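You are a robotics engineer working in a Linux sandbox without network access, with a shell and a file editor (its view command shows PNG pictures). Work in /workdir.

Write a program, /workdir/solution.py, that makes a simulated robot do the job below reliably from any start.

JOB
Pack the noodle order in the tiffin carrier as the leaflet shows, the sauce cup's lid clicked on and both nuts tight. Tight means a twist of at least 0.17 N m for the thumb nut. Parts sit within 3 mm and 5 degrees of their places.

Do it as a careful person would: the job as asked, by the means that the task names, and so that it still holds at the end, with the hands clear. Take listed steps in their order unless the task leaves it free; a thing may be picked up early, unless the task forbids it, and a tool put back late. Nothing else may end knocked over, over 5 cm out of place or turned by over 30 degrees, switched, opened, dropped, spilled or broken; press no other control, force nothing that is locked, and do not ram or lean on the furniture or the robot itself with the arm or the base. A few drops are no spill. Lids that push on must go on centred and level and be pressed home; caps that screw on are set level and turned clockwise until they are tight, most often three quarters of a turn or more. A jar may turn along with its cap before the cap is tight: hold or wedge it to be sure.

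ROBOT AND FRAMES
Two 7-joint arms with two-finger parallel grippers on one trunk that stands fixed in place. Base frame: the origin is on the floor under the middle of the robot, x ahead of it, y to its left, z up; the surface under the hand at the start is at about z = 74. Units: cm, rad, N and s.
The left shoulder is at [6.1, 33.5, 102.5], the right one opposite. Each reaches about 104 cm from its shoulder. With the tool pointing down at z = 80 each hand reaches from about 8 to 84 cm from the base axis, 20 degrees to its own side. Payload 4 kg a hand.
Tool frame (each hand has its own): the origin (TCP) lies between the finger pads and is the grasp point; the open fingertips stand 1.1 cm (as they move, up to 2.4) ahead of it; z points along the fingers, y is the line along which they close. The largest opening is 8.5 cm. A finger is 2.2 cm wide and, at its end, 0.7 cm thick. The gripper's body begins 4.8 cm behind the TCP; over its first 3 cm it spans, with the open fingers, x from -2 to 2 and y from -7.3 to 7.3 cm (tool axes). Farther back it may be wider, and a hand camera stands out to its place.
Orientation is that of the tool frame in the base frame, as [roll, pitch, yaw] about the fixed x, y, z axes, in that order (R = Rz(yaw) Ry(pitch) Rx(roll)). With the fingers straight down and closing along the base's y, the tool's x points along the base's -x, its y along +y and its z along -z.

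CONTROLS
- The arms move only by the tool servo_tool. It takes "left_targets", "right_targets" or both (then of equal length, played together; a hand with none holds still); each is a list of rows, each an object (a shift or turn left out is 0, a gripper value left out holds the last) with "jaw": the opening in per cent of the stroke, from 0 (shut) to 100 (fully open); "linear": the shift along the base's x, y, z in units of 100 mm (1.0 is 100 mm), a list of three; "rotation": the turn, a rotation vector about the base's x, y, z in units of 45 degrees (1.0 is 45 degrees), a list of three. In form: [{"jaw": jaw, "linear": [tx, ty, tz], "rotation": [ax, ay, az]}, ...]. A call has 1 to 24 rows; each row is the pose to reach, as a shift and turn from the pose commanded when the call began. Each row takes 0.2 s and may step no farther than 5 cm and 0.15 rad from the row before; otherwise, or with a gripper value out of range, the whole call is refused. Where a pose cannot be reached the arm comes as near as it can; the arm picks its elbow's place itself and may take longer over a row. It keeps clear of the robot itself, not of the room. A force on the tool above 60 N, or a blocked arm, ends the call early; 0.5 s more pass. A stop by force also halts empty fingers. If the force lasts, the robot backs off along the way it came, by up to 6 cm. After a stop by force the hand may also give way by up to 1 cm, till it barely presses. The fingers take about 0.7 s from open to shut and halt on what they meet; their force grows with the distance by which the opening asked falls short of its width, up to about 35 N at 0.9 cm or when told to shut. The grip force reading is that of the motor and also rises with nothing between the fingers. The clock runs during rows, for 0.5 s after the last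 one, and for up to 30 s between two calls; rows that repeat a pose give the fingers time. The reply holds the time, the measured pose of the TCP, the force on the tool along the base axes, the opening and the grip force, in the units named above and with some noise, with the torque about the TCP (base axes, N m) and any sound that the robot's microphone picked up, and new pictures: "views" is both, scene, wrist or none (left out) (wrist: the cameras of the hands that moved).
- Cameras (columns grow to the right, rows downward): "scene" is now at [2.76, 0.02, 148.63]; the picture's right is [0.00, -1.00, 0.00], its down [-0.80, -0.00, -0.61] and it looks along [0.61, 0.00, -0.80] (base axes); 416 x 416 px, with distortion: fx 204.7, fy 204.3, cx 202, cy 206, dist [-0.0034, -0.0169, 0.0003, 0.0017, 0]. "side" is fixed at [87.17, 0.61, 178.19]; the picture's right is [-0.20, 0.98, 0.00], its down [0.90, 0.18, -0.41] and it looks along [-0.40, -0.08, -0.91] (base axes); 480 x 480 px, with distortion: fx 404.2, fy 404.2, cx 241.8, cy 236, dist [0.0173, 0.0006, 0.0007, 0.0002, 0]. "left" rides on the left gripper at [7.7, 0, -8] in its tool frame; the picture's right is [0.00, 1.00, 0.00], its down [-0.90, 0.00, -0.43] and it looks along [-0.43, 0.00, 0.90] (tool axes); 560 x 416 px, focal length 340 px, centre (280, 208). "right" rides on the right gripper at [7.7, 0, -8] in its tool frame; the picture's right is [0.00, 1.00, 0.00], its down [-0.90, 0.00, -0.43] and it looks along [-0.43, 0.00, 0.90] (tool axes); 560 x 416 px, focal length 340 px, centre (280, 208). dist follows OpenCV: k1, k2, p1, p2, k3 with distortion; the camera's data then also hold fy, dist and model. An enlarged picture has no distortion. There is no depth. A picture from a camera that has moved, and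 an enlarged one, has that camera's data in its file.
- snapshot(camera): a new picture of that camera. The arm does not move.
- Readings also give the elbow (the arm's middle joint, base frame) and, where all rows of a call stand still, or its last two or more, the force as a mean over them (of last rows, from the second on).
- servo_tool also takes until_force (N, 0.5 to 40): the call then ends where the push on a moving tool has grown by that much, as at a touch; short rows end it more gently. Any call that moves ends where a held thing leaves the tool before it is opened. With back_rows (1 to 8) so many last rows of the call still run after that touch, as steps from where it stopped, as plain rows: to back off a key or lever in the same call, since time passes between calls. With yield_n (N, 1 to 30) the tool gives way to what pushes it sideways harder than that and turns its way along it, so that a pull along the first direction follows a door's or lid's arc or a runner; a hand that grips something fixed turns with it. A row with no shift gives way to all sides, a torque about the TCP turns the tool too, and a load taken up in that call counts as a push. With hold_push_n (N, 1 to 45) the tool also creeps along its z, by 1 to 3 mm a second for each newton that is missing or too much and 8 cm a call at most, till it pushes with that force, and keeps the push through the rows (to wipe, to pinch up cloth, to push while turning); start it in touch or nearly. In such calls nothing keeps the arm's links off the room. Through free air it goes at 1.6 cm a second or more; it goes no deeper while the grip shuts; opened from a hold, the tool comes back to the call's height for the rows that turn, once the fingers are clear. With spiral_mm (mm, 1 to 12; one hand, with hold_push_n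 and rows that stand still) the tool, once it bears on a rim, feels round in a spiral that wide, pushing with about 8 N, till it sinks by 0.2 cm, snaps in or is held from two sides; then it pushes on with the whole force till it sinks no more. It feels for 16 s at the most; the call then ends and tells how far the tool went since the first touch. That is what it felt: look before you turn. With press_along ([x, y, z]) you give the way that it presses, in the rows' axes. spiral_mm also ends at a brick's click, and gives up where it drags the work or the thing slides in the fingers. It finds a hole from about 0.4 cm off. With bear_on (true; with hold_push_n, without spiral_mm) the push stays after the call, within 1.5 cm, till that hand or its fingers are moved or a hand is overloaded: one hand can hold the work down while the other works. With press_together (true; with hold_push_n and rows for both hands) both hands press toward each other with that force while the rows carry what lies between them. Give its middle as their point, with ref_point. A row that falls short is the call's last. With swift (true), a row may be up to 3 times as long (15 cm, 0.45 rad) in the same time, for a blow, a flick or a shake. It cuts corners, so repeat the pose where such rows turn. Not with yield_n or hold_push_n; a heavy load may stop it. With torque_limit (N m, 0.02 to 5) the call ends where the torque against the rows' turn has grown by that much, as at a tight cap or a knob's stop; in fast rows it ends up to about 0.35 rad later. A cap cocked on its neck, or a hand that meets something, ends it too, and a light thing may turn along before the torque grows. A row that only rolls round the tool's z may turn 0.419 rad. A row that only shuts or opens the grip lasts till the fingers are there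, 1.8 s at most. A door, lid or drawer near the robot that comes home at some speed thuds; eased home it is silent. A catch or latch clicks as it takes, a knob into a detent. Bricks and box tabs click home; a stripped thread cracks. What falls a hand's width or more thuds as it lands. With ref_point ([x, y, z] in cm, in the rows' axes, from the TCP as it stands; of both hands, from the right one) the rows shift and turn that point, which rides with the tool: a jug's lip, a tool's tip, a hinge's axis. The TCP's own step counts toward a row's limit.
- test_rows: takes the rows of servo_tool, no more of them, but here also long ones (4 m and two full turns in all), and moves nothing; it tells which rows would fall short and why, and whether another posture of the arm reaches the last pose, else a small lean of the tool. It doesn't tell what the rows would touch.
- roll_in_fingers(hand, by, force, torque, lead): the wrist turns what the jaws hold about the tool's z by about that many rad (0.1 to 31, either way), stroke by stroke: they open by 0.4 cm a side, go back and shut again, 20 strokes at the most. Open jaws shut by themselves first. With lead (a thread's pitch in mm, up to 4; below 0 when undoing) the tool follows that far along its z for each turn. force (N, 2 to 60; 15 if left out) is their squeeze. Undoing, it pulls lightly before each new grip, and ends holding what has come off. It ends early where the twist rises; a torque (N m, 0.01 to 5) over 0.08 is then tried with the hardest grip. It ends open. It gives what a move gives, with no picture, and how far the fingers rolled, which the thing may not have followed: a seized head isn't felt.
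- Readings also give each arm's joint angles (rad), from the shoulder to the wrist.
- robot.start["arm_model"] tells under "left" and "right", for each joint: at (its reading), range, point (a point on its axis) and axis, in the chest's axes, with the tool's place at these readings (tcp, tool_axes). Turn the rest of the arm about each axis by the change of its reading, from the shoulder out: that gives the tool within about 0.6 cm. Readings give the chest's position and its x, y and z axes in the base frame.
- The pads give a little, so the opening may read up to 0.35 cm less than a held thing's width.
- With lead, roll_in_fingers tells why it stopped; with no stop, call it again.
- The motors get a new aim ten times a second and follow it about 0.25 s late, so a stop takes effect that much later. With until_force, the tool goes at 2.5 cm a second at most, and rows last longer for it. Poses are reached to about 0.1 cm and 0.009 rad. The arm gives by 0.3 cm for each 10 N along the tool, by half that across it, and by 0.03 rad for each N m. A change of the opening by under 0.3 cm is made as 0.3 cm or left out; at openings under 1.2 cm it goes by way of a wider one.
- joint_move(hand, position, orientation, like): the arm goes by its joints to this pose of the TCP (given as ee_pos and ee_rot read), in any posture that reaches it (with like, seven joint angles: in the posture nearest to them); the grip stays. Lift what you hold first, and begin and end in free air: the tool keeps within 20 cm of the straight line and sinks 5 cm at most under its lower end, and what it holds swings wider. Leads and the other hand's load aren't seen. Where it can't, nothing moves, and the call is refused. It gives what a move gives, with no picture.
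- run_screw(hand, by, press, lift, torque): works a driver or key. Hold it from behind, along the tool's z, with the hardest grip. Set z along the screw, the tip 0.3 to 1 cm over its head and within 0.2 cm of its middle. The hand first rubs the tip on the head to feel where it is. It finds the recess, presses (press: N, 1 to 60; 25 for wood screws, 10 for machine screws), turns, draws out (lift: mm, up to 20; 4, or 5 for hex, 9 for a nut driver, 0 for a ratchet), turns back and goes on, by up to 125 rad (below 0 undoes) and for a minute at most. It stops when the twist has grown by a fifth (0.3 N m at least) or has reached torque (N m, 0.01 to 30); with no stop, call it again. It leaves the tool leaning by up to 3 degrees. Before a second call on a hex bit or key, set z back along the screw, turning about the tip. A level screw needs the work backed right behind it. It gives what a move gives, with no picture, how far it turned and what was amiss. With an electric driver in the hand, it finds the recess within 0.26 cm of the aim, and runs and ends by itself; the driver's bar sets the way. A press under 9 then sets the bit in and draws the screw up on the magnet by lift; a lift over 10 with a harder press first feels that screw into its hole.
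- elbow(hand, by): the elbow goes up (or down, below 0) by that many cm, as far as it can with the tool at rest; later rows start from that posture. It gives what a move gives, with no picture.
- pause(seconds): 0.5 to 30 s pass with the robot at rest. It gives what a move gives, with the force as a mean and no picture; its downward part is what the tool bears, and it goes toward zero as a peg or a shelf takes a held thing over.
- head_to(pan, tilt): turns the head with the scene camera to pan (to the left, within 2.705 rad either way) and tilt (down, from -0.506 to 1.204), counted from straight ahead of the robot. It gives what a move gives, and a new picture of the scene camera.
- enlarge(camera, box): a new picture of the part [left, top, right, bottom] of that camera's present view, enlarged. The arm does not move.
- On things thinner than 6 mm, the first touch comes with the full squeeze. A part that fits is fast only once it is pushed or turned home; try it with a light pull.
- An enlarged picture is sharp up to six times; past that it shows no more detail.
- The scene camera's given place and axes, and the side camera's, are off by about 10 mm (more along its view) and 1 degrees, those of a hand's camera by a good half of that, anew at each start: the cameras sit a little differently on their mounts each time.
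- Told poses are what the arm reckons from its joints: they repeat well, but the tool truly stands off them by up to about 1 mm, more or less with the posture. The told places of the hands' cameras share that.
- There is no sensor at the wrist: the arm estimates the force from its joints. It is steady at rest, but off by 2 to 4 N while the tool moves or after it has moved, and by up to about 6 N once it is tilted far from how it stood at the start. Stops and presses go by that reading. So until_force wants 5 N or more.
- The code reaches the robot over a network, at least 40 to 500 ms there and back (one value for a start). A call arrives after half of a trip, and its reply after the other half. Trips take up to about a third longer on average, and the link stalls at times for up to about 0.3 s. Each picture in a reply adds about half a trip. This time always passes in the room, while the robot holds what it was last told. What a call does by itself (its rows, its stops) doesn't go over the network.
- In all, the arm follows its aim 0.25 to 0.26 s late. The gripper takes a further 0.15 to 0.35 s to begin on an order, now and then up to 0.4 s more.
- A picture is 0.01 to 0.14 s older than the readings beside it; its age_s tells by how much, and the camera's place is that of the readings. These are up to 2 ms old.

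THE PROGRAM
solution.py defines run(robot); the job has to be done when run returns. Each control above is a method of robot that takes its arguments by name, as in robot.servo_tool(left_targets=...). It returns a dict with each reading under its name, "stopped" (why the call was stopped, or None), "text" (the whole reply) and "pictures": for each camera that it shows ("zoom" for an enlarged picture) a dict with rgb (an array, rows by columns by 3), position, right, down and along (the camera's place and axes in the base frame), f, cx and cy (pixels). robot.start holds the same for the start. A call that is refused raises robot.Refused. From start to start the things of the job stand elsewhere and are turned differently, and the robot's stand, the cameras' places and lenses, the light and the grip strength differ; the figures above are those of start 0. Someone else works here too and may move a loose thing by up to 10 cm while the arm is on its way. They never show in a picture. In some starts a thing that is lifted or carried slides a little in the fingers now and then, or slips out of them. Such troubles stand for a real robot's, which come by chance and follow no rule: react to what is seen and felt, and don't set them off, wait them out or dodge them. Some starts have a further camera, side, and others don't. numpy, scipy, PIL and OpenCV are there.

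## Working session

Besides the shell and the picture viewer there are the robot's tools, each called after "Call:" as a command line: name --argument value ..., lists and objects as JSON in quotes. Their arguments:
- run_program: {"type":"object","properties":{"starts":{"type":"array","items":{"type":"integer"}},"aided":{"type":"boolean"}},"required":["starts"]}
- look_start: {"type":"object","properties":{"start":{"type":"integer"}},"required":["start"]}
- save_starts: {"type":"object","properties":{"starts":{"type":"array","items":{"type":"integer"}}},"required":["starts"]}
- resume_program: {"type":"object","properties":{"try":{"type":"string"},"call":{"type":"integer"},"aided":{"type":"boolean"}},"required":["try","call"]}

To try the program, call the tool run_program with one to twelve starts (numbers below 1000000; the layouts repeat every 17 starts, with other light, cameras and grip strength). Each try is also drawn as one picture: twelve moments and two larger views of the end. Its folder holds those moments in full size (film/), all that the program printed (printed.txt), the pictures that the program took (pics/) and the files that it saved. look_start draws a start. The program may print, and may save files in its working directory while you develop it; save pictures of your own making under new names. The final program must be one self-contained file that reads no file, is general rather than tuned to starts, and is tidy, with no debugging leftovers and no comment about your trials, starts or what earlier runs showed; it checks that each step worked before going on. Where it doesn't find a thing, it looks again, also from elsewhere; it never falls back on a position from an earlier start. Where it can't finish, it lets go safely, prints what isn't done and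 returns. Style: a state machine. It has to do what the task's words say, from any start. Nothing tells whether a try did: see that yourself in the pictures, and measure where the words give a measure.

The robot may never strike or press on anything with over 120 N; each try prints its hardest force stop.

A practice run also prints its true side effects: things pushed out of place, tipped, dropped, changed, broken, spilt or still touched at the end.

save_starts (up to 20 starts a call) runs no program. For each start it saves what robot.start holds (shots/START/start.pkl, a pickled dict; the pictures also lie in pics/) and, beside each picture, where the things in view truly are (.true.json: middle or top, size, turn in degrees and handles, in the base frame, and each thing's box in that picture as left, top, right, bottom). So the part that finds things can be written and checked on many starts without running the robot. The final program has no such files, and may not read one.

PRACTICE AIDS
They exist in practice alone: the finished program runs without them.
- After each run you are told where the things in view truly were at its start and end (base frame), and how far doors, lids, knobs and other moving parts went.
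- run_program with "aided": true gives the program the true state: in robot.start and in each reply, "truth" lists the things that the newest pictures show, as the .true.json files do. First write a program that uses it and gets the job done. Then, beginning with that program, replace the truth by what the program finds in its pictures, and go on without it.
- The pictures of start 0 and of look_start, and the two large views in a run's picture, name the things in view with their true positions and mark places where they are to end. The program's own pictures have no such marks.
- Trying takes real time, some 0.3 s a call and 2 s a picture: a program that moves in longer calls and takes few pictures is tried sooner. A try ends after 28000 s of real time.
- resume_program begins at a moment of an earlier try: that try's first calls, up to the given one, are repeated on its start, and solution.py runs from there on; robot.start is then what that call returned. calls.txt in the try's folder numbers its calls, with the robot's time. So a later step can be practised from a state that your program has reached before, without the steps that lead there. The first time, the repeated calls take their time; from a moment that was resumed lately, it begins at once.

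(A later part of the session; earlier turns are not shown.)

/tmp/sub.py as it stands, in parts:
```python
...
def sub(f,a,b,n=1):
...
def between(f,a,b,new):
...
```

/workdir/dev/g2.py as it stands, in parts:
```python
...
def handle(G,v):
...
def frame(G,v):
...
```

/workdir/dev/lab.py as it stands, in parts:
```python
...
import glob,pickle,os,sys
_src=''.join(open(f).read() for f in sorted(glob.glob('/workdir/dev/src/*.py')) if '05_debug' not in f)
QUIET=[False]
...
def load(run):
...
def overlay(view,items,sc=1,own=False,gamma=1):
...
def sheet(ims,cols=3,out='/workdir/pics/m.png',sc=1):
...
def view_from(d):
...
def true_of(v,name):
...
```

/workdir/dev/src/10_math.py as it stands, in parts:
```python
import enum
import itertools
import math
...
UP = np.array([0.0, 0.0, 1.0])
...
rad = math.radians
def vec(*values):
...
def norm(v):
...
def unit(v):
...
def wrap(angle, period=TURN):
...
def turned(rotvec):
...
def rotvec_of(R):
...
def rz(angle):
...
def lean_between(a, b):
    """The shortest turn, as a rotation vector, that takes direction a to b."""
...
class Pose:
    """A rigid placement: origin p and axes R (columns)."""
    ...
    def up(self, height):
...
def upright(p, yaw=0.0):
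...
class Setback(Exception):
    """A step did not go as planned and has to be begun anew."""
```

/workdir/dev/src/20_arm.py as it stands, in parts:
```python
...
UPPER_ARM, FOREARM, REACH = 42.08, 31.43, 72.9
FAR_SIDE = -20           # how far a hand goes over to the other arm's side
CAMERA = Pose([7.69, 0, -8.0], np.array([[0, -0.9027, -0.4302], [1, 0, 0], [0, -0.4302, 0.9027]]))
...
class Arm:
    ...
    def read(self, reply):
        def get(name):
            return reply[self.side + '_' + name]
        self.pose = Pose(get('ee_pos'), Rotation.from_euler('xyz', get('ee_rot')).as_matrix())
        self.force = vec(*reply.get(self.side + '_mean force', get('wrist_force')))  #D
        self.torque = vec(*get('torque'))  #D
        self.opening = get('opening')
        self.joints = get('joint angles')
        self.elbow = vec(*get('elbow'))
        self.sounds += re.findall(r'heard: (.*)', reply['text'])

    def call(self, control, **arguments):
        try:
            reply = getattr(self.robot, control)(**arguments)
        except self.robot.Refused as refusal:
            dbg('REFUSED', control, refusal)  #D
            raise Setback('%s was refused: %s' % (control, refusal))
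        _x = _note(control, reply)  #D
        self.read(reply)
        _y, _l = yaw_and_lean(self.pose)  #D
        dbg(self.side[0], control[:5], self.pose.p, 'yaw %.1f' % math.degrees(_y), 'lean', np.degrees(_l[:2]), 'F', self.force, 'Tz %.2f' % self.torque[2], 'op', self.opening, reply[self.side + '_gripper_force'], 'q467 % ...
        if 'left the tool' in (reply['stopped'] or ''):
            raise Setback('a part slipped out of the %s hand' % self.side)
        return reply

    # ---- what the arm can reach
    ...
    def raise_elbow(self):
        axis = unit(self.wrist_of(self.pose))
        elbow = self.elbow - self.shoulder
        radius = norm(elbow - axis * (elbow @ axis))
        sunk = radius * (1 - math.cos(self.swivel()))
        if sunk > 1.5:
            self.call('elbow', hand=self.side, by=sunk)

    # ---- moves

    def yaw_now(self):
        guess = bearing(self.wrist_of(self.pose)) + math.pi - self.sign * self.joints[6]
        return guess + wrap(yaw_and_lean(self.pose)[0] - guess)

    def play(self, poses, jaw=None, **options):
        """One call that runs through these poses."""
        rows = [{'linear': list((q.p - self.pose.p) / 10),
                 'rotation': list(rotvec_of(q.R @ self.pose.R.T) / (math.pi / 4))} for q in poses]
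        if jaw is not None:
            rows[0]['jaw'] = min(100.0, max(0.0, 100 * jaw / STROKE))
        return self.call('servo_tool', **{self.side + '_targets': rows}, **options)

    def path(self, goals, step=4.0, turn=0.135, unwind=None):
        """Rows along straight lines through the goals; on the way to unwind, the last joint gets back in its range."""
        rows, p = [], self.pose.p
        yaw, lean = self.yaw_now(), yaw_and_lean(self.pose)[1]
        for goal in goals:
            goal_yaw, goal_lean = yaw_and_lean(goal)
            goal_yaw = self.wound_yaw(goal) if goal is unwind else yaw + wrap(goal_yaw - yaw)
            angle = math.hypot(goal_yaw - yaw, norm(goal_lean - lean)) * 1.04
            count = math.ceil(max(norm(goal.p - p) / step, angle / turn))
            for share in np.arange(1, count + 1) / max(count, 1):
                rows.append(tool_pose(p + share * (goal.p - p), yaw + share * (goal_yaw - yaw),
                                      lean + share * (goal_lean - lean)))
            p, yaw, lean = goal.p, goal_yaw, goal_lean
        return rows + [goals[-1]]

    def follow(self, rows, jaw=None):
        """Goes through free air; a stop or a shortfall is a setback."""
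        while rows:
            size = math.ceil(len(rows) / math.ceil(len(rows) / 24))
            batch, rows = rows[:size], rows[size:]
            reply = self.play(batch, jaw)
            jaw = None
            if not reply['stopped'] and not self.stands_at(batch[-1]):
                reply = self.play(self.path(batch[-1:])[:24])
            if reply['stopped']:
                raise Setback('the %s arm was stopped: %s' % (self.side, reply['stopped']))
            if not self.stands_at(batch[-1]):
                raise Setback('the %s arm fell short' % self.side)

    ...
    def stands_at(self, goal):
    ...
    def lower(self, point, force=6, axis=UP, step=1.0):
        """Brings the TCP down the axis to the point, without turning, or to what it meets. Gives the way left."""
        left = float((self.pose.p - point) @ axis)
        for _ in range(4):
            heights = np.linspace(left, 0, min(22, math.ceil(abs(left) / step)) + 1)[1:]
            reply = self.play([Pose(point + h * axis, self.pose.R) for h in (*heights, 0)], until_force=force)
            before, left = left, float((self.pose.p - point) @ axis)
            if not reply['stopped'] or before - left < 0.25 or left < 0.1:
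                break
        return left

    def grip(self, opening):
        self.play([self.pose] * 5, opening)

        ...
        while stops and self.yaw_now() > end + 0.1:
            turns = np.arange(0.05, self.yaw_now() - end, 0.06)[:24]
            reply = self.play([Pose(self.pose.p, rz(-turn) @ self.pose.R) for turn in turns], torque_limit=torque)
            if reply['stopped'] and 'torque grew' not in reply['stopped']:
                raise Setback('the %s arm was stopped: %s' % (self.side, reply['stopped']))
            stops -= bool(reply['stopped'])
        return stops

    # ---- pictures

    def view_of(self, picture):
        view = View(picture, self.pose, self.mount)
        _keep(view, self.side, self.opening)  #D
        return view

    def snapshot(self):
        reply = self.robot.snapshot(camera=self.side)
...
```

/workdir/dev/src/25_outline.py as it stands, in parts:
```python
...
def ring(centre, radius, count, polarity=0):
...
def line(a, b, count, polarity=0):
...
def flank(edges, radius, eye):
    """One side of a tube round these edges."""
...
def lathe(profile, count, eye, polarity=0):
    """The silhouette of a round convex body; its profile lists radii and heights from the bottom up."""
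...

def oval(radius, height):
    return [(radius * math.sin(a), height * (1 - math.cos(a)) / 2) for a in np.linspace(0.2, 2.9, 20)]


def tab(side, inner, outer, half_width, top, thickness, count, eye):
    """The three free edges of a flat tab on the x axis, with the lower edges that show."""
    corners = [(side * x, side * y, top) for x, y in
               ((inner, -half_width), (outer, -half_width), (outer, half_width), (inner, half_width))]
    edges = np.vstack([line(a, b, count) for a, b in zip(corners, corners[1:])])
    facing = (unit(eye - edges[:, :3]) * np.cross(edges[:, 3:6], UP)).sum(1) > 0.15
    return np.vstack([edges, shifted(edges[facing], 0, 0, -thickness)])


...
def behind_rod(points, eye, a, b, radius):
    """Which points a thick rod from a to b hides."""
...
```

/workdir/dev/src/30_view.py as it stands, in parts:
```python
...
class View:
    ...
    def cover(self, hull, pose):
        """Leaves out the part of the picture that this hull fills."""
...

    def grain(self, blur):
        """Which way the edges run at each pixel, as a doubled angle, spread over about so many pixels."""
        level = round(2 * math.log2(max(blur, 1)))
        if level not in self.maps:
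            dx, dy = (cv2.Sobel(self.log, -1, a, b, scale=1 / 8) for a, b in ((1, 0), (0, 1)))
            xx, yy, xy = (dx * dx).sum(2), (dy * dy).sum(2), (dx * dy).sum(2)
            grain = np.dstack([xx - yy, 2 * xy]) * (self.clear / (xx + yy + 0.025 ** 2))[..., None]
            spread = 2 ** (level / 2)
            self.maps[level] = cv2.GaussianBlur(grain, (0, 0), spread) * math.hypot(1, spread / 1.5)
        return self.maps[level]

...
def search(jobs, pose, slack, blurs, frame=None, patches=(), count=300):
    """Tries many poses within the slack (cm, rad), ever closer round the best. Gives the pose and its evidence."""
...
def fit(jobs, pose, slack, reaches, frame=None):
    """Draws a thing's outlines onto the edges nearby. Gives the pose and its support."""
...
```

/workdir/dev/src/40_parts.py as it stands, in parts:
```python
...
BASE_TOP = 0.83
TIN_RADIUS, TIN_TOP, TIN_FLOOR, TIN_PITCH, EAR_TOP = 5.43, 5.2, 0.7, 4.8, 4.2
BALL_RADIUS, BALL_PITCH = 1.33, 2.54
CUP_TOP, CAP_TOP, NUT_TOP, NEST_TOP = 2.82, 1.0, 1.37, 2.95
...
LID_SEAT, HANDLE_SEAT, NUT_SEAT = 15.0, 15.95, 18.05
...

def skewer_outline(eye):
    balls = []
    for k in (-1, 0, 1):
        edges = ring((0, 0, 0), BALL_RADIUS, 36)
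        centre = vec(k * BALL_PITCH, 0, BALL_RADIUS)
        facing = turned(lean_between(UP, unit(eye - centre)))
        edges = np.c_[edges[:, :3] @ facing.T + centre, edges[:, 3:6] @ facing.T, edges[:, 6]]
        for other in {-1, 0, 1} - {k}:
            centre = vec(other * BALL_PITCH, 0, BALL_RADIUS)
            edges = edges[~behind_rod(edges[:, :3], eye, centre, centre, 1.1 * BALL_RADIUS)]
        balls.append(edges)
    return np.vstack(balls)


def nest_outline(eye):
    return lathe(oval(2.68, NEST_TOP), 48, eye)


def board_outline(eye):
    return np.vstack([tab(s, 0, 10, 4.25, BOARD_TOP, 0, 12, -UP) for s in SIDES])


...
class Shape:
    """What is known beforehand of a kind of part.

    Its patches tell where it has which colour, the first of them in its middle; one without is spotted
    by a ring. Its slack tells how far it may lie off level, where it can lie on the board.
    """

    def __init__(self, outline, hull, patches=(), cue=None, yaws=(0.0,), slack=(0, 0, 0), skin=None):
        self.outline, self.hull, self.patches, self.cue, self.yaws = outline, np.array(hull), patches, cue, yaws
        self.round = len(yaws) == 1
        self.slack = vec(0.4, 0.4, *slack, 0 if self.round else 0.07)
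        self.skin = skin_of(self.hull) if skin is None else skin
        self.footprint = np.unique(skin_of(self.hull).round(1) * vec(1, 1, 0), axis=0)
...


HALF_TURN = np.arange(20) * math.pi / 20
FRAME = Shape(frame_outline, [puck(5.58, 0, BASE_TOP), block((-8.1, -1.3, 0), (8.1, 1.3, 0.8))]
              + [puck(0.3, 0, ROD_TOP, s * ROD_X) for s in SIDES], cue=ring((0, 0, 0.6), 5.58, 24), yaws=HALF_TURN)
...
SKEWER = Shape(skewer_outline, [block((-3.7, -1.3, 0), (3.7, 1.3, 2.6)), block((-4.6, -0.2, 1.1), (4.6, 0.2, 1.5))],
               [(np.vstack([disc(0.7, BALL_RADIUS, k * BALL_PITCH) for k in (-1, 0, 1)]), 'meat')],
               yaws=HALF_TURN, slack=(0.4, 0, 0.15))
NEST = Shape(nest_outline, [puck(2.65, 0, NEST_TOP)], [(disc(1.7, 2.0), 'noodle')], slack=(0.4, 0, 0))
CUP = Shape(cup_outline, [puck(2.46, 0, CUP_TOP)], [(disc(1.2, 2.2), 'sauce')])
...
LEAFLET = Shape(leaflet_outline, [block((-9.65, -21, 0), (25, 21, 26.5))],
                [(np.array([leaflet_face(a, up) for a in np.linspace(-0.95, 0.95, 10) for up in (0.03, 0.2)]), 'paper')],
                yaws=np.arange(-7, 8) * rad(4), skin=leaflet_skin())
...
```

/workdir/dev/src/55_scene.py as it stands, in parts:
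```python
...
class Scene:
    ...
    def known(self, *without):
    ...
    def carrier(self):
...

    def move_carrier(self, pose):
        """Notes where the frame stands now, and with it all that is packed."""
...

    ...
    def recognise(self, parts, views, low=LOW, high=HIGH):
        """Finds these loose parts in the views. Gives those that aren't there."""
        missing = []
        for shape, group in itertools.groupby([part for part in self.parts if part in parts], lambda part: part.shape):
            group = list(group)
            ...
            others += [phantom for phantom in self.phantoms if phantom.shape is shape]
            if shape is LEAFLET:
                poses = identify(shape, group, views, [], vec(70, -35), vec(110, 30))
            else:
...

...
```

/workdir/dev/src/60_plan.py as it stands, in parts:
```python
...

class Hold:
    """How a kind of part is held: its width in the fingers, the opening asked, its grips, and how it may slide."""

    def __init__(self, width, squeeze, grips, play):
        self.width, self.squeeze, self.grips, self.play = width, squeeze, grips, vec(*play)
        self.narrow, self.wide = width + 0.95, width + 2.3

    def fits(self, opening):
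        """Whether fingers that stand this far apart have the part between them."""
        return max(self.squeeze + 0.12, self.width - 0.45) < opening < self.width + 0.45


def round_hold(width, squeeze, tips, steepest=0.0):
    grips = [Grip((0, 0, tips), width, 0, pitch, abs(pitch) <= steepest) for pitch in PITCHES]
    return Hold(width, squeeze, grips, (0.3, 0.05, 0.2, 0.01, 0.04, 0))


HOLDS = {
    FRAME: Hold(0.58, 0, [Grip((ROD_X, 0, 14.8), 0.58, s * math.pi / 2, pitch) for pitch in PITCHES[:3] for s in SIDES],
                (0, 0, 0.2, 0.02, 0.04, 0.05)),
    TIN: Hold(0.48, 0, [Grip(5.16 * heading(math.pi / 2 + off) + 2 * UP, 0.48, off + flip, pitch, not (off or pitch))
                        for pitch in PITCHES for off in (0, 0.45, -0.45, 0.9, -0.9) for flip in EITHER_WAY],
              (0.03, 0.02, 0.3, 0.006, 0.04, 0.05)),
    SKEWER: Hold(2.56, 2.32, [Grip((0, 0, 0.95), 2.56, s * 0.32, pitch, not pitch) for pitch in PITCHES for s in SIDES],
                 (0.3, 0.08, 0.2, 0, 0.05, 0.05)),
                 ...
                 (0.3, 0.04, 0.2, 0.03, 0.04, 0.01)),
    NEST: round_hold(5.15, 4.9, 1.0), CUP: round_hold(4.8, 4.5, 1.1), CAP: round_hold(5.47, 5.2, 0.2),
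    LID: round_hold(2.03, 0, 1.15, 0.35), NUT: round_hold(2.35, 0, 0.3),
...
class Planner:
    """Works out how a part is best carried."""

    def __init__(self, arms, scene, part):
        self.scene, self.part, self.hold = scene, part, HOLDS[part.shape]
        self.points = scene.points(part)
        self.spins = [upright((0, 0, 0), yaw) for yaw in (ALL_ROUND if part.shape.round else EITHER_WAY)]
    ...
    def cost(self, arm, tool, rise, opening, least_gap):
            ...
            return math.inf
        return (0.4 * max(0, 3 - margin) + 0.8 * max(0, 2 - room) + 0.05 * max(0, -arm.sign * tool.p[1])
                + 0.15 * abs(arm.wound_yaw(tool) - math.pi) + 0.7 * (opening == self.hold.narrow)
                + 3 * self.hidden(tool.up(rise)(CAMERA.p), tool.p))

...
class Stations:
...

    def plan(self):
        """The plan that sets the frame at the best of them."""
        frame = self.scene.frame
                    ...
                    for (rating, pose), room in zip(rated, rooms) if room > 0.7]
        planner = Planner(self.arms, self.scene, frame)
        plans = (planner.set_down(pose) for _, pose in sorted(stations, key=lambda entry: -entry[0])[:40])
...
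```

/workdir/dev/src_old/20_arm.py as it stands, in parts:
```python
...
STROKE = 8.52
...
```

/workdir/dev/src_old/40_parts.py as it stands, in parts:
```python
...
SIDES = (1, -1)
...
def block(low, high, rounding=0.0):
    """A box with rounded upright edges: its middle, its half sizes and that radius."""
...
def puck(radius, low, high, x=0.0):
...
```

View /workdir/pics/m.png

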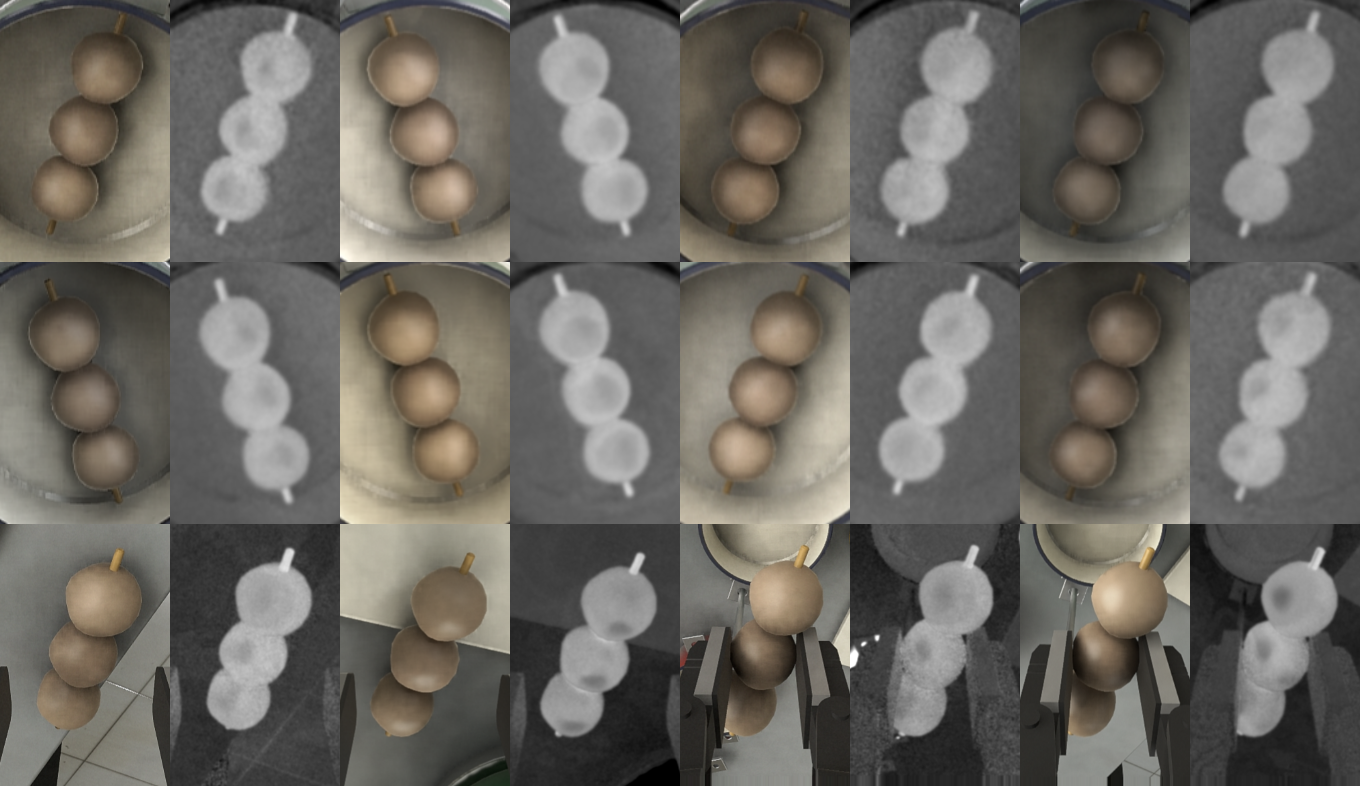

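```bash
cd /workdir/dev; cat /tmp/sub.py; cat > /tmp/e1.py <<'E'
from sub import *
S='/workdir/dev/src/'
sub('10_math.py','import enum\n','import copy\nimport enum\n')
sub('30_view.py','''    def grain(self, blur):''','''    def blended(self, weights, ceiling):
        """This view in a blend of its colours that sets a food off as a light patch without texture."""
        view, blend = copy.copy(self), cv2.GaussianBlur(self.log @ np.float32(weights), (0, 0), 0.7)
        blend = np.minimum(blend - np.percentile(blend, 25), ceiling)
        view.log, view.maps = np.dstack([blend] * 3).astype(np.float32), {}
        return view

    def grain(self, blur):''')
between('25_outline.py','def oval(','def tab(','''def bun(radius, height):
    """The profile of a flattened ball that is fuller above than below."""
    levels = -np.cos(np.linspace(0.2, 2.94, 24))
    return [(radius * (1 - abs(z) ** power) ** (1 / power), height * (1 + z) / 2)
            for z, power in zip(levels, np.where(levels > 0, 2.9, 2.3))]


''')
between('40_parts.py','def skewer_outline','def board_outline','''def skewer_outline(eye):
    centres = [vec(k * BALL_PITCH, 0, BALL_RADIUS) for k in (-1, 0, 1)]
    circle, pieces = ring((0, 0, 0), BALL_RADIUS, 36, -1), []
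    for centre in centres:
        facing = turned(lean_between(UP, unit(eye - centre)))
        pieces.append(np.c_[circle[:, :3] @ facing.T + centre, circle[:, 3:6] @ facing.T, circle[:, 6]])
    ends = np.vstack([line((s * 4.0, 0, BALL_RADIUS), (s * 4.45, 0, BALL_RADIUS), 8) for s in SIDES])
    pieces.append(np.vstack([flank(ends, s * 0.15, eye) for s in SIDES]))
    for (k, edges), (other, centre) in itertools.product(enumerate(pieces), enumerate(centres)):
        if k != other:
            pieces[k] = pieces[k][~behind_rod(pieces[k][:, :3], eye, centre, centre, 1.1 * BALL_RADIUS)]
    return np.vstack(pieces)


def nest_outline(eye):
    return lathe(bun(2.64, NEST_TOP), 48, eye, -1)


''')
E
./py /tmp/e1.py; cat > /tmp/n3.py <<'E'
from lab import *
QUIET[0]=True
D=pickle.load(open('food.pkl','rb'))
print([t for t in D[0]['truth'] if 'skew' in t['name']])
def match(shape,pose,view,slack,frame=None):
    jobs, best, least = [(shape.outline, view)], None, 0.45
    for leeway in (vec(*slack), 3 * vec(*slack)):
        blurs = np.geomspace(max(0.15, 0.4 * leeway[0]), 0.08, 5)
        found = search(jobs, pose, leeway, blurs, frame or pose)[0]
        found, share = fit(jobs, found, leeway, (0.15, 0.1, 0.06, 0.04), frame or found)
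        if share > least: best, least,sh = found, share + 0.1,share
        if least > 0.85: break
    return (best,sh) if best else (found,-share)
rng=np.random.default_rng(0)
which=sys.argv[1]
name,shape,h,blend={'s':('meatball skewer',SKEWER,1.33,((2,-2,0),.4)),'n':('noodle nest',NEST,1.475,((.5,.5,-1),.4))}[which]
ims=[]
for st in ('TAKE','SET_IN','CHECK'):
  E=[]
  for d in D:
    if not d['tag'].startswith(st) or name.split()[1] not in d['tag'] or d['f']<400: continue
    v=view_from(d); t=true_of(v,name)
    if not t: continue
    c=vec(*t['centre']); yaw=rad(t['yaw']) if which=='s' else v.tool.yaw
    if st=='SET_IN': slack=(.3,.08,.2,0,.05,.05) if which=='s' else (.3,.05,.2,.15,.15,0)
    elif st=='TAKE': slack=(.4,.4,.4,0,.15,.07) if which=='s' else (.4,.4,.4,.15,.15,0)
    else: slack=(.6,.6,.05,0,0,.1*(which=='s'))
    p0=upright(c-h*UP+rz(yaw)@(vec(*slack[:3])*rng.normal(size=3)*.6),yaw+slack[5]*rng.normal()*.6)
    w=v.blended(*blend) if len(sys.argv)<3 else v
    p,sh=match(shape,p0,w,slack,p0.up(h))
    e=v.tool.R.T@(p(h*UP)-c)
    E.append((*e,math.degrees(wrap(p.yaw-yaw))*(which=='s'),sh,t['tilt'],math.degrees(p.tilt)))
    if norm(e)>.3 or sh<.55: print('  ',v.run,v.call,st,np.array(E[-1]).round(2)); ims.append(overlay(v,[(shape.outline,p)]))
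  E=np.array(E); print(st,len(E),'mean',E[:,:5].mean(0).round(2),'sd',E[:,:5].std(0).round(2),'max',abs(E[:,:4]).max(0).round(2))
if ims: sheet(ims[:9],3,sc=.7)
E
./py /tmp/n3.py s raw | grep -v '^  '; ./py /tmp/n3.py s; ./py /tmp/n3.py n
```

```text
import os
os.chdir('/workdir/dev/src')
def sub(f,a,b,n=1):
    s=open(f).read(); assert s.count(a)>=1,(f,a); assert n!=1 or s.count(a)==1,(f,a,s.count(a)); open(f,'w').write(s.replace(a,b))
def between(f,a,b,new):
    s=open(f).read(); i=s.index(a); j=s.index(b,i+len(a)); open(f,'w').write(s[:i]+new+s[j:])
[{'name': 'meatball skewer', 'centre': [37.1, 12.1, 75.3], 'size': [9.2, 2.6, 2.6], 'yaw': -79.0, 'tilt': 0, 'foot_top_z': [74.0, 76.6]}]
TAKE 13 mean [-0.01 -0.02  0.01  0.03  0.6 ] sd [0.16 0.07 0.23 0.69 0.11] max [0.39 0.18 0.54 1.51]
SET_IN 12 mean [-0.11  0.01  0.21  0.43  0.31] sd [0.14 0.06 0.24 1.43 0.41] max [0.38 0.12 0.86 4.39]
CHECK 17 mean [-0.02 -0.03  0.01 -0.1   0.66] sd [0.1  0.04 0.04 0.46 0.12] max [0.25 0.09 0.1  0.93]
[{'name': 'meatball skewer', 'centre': [37.1, 12.1, 75.3], 'size': [9.2, 2.6, 2.6], 'yaw': -79.0, 'tilt': 0, 'foot_top_z': [74.0, 76.6]}]
   028_start16 113 TAKE [  0.07  -0.05  -0.29   0.82   0.9  140.     1.63]
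   028_start8 99 TAKE [ 0.09 -0.2  -0.22  0.14  0.9  78.    1.32]
TAKE 13 mean [ 0.04 -0.03 -0.1   0.09  0.85] sd [0.07 0.07 0.1  0.38 0.04] max [0.22 0.2  0.29 0.82]
SET_IN 12 mean [-0.02 -0.02  0.05  0.04  0.83] sd [0.07 0.06 0.07 0.41 0.07] max [0.16 0.12 0.16 0.65]
CHECK 17 mean [-0.02 -0.03  0.02 -0.09  0.89] sd [0.09 0.05 0.03 0.44 0.03] max [0.24 0.09 0.09 0.94]
[{'name': 'meatball skewer', 'centre': [37.1, 12.1, 75.3], 'size': [9.2, 2.6, 2.6], 'yaw': -79.0, 'tilt': 0, 'foot_top_z': [74.0, 76.6]}]
   027_start1 152 TAKE [-0.72  0.03 -0.19 -0.   -0.   15.   55.72]
   028_start16 180 TAKE [-0.13 -0.04  0.34 -0.    1.    0.    8.01]
   028_start16 192 TAKE [-0.37  0.02  0.64  0.    1.    0.   14.8 ]
   028_start16 257 TAKE [-0.36  0.01  0.57  0.    1.    0.    1.3 ]
TAKE 22 mean [-0.03 -0.02  0.02  0.    0.93] sd [0.2  0.04 0.21 0.   0.21] max [0.72 0.13 0.64 0.  ]
   027_start1 158 SET_IN [-0.21  0.12  0.41 -0.    1.   16.   30.78]
   028_start0 156 SET_IN [-0.19 -0.08  0.26 -0.    0.95 14.   10.59]
   028_start10 153 SET_IN [-0.14  0.04  0.33  0.    0.95  1.    4.95]
   028_start13 172 SET_IN [-0.09 -0.02  0.3  -0.    0.8  19.   21.18]
   028_start5 149 SET_IN [-0.26  0.02  0.35  0.    0.81  0.    5.78]
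   028_start6 131 SET_IN [-0.15  0.01  0.36  0.    0.92  0.    5.26]
   028_start6 149 SET_IN [-0.18  0.08  0.29  0.    0.89  0.    4.74]
SET_IN 12 mean [-0.13  0.01  0.26  0.    0.91] sd [0.07 0.06 0.09 0.   0.07] max [0.26 0.12 0.41 0.  ]
   027_start1 165 CHECK [ 0.1   0.12 -0.3   0.    1.    0.    0.  ]
   028_start0 163 CHECK [ 0.16 -0.01 -0.31  0.    1.    0.    0.  ]
   028_start0 173 CHECK [ 0.15 -0.02 -0.34  0.    1.    0.    0.  ]
   028_start2 168 CHECK [ 0.17  0.04 -0.34 -0.    1.    0.    0.  ]
   028_start3 165 CHECK [ 0.2  -0.01 -0.35  0.    1.    0.    0.  ]
   028_start3 175 CHECK [ 0.12 -0.   -0.36 -0.    1.    0.    0.  ]
   028_start4 164 CHECK [ 0.16  0.04 -0.31 -0.    1.    0.    0.  ]
   028_start5 156 CHECK [ 0.17  0.   -0.34  0.    1.    0.    0.  ]
   028_start6 156 CHECK [ 0.14  0.06 -0.38 -0.    1.    0.    0.  ]
   028_start6 166 CHECK [ 0.21  0.02 -0.33  0.    1.    0.    0.  ]
   028_start8 165 CHECK [ 0.12  0.05 -0.37 -0.    1.    0.    0.  ]
CHECK 14 mean [ 0.12  0.02 -0.29  0.    0.96] sd [0.07 0.04 0.11 0.   0.09] max [0.21 0.12 0.38 0.  ]
```

```bash
cd /workdir/dev; cp -r src src_028; cat > /tmp/e2.py <<'E'
from sub import *
# ---- math
sub('10_math.py','''    """A step did not go as planned and has to be begun anew."""
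''','''    """A step did not go as planned and has to be begun anew."""


class Bump(Setback):
    """An arm has met something where its way should have been free."""
''')
# ---- arm
sub('20_arm.py','''FAR_SIDE = -20 ''','''POSTURE = [-0.25, 0.1, 0.0, 1.7, 0.0, 1.35, -2.1]       # joint angles at rest, with the elbow up
FAR_SIDE = -20 ''')
sub('20_arm.py','''        self.opening = get('opening')
''','''        self.opening, self.grip_force = get('opening'), get('gripper_force')
''')
sub('20_arm.py','''        if 'left the tool' in (reply['stopped'] or ''):
            raise Setback('a part slipped out of the %s hand' % self.side)
        return reply
''','''        return reply
''')
between('20_arm.py','    def play(','    def path(','''    def row(self, pose, opening=None):
        row = {'linear': list((pose.p - self.pose.p) / 10),
               'rotation': list(rotvec_of(pose.R @ self.pose.R.T) / (math.pi / 4))}
        return row if opening is None else dict(row, jaw=min(100.0, max(0.0, 100 * opening / STROKE)))

    def servo(self, rows, **options):
        """One call of these rows. Gives why it was stopped, if it was."""
        return self.call('servo_tool', **{self.side + '_targets': rows}, **options)['stopped'] or ''

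    def play(self, poses, jaw=None, **options):
        stopped = self.servo([self.row(poses[0], jaw)] + [self.row(pose) for pose in poses[1:]], **options)
        if 'left the tool' in stopped:
            raise Setback('a part slipped out of the %s hand' % self.side)
        return stopped

''')
between('20_arm.py','            reply = self.play(batch, jaw)','            if not self.stands_at(batch[-1]):\n                raise','''            stopped, jaw = self.play(batch, jaw), None
            if not stopped and not self.stands_at(batch[-1]):
                stopped = self.play(self.path(batch[-1:])[:24])
            if stopped:
                raise Bump('the %s arm was stopped: %s' % (self.side, stopped))
''')
sub('20_arm.py','''            reply = self.play([Pose(point + h''','''            stopped = self.play([Pose(point + h''')
sub('20_arm.py','''if not reply['stopped'] or before''','''if not stopped or before''')
between('20_arm.py','    def grip(','    # ---- pictures','''    def grip(self, *openings):
        """Brings the fingers to one opening after another."""
        if self.servo([self.row(self.pose, opening) for opening in openings + openings[-1:] * 3]):
            self.servo([self.row(self.pose, openings[-1])] * 3)

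    def stroke(self, begin, openings):
        """Lets go, swings to this pose and grips anew, through these openings."""
        rows = [self.row(self.pose, openings[0])] + [self.row(pose) for pose in self.path([begin], unwind=begin)]
        stopped = self.servo(rows + [self.row(begin, opening) for opening in openings[1:]])
        if stopped or not self.stands_at(begin):
            raise Setback('the %s hand does not get its grip: %s' % (self.side, stopped))

    def twist(self, angle, torque, stops):
        """Turns what it holds clockwise, by the angle at most. Counts down the stops at which it stands the torque."""
        end = self.yaw_now() - angle
        while stops and self.yaw_now() > end + 0.15:
            turns = np.arange(0.06, self.yaw_now() - end, 0.075)[:24]
            stopped = self.play([Pose(self.pose.p, rz(-turn) @ self.pose.R) for turn in turns], torque_limit=torque)
            if not stopped:
                break
            if 'torque grew' not in stopped:
                raise Bump('the %s arm was stopped: %s' % (self.side, stopped))
            stops -= 1
        return stops

''')
sub('20_arm.py','''    # ---- moves
''','''    def untangle(self):
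        """Where the upper arm has got into a twist, brings it back to the usual posture."""
        if max(abs(self.joints[0]), abs(self.joints[2])) > 1.7:
            self.call('joint_move', hand=self.side, position=list(self.pose.p), like=POSTURE[:6] + [self.joints[6]],
                      orientation=list(Rotation.from_matrix(self.pose.R).as_euler('xyz')))

    # ---- moves
''')
sub('20_arm.py','0.0, 1.35, -2.1]  ','0.0, 1.35]  ')
sub('20_arm.py','POSTURE[:6]','POSTURE')
# ---- parts
sub('40_parts.py','''by a ring. Its slack tells how far it may lie off level, where it can lie on the board.''','''by a ring. Its slack tells how far it may lie off level, where it can lie on the board. A food has
    a blend of colours in which it stands out.''')
sub('40_parts.py','''slack=(0, 0, 0), skin=None):
''','''slack=(0, 0, 0), skin=None, blend=None):
''')
sub('40_parts.py','''        self.round = len(yaws) == 1
''','''        self.round, self.blend = len(yaws) == 1, blend
''')
sub('40_parts.py','yaws=HALF_TURN, slack=(0.4, 0, 0.15))','yaws=HALF_TURN, slack=(0.4, 0, 0.15), blend=(2, -2, 0))')
sub('40_parts.py',"'noodle')], slack=(0.4, 0, 0))","'noodle')], slack=(0.4, 0, 0),\n             blend=(0.5, 0.5, -1))")
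sub('40_parts.py','bun(2.64,','bun(2.62,')
sub('30_view.py','def blended(self, weights, ceiling)','def blended(self, weights)')
sub('30_view.py','25), ceiling)','25), 0.4)')
# ---- holds
between('60_plan.py','class Hold:','def round_hold','''class Hold:
    """How a kind of part is held: its width in the fingers, the opening asked, its grips, and how it may slide."""

    def __init__(self, width, squeeze, grips, play):
        self.width, self.squeeze, self.grips, self.play = width, squeeze, grips, vec(*play)
        self.narrow, self.wide = width + 0.95, width + 2.3

    def fits(self, arm):
        """Whether the fingers have the part between them."""
        return max(0.12, self.width - 0.45) < arm.opening < self.width + 0.45 and arm.grip_force > 1.2

    def close(self, arm):
        """Shuts the fingers on the part, in small steps on one that is delicate. Tells whether they hold it."""
        if not self.squeeze:
            arm.grip(0)
            return self.fits(arm)
        for opening in (self.squeeze, self.squeeze - 0.17):
            arm.grip(opening + 0.94, opening + 0.63, opening + 0.32, opening)
            if self.fits(arm):
                return True
        return False


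''')
sub('60_plan.py','Hold(2.56, 2.32,','Hold(2.6, 2.48,')
sub('60_plan.py','round_hold(5.15, 4.9, 1.0)','round_hold(5.15, 5.04, 1.0)')
sub('60_plan.py','''    def __init__(self, arms, scene, part):
        self.scene, self.part, self.hold = scene, part, HOLDS[part.shape]
''','''    def __init__(self, arms, scene, part, failures):
        self.scene, self.part, self.hold, self.failures = scene, part, HOLDS[part.shape], failures
''')
sub('60_plan.py','''        return (0.4 * max(0, 3 - margin)''','''        failures = sum(arm is failed and norm(pose.p - tool.p) < 4 and np.trace(pose.R.T @ tool.R) > 2.8
                       for failed, pose in self.failures)
        return (0.4 * max(0, 3 - margin)''')
sub('60_plan.py','''tool.up(rise)(CAMERA.p), tool.p))''','''tool.up(rise)(CAMERA.p), tool.p) + 1.5 * failures)''')
sub('60_plan.py','''    def plan(self):
''','''    def plan(self, failures):
''')
sub('60_plan.py','Planner(self.arms, self.scene, frame)','Planner(self.arms, self.scene, frame, failures)')
# ---- scene
between('55_scene.py','''        missing = []
''','''            if shape is LEAFLET:''','''        missing, loaded = [], self.tins[0].packed
        parts = sorted((part for part in self.parts if part in parts), key=lambda part: loaded and part is not self.frame)
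        for shape, group in itertools.groupby(parts, lambda part: part.shape):
            group = list(group)
            if loaded and shape is not FRAME:
                views = [view.cover(self.carrier_hull(), self.frame.pose) for view in views]
            others = self.known(*group, *(self.carrier() if shape is FRAME else ()))
            others += [phantom for phantom in self.phantoms if phantom.shape is shape]
''')
sub('55_scene.py','''    def move_carrier(''','''    def carrier_hull(self):
        """The room that the packed parts fill, in the frame's axes."""
        hull = [puck(TIN_RADIUS, 0, BASE_TOP + TIN_PITCH * sum(tin.packed for tin in self.tins) + 0.4)]
        if self.handle.packed:
            hull += [block((-8, -1.2, HANDLE_SEAT), (8, 1.2, 20)), block((-3.3, -0.8, 20), (3.3, 0.8, 23))]
        return np.array(hull)

    def move_carrier(''')
E
./py /tmp/e2.py; grep -n "fits\|\.play(\|\.grip(" src/70_job.py
```

```text
263:        plan.arm.grip(plan.hold.narrow)
408:        arm.grip(hold.squeeze)
409:        if not hold.fits(arm.opening):
414:        if not hold.fits(arm.opening):
481:            arm.play([arm.pose.up(-depth) for depth in np.arange(1, 13) * 0.17], until_force=force)
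559:            arm.grip(plan.hold.squeeze)
587:            turner.grip(hold.squeeze)
588:            if not hold.fits(turner.opening):
591:            turner.grip(hold.narrow)
608:            if plan.hold.fits(plan.arm.opening):
615:                arm.grip(arm.opening + 0.9)
627:                    arm.grip(arm.opening + 0.9)
```

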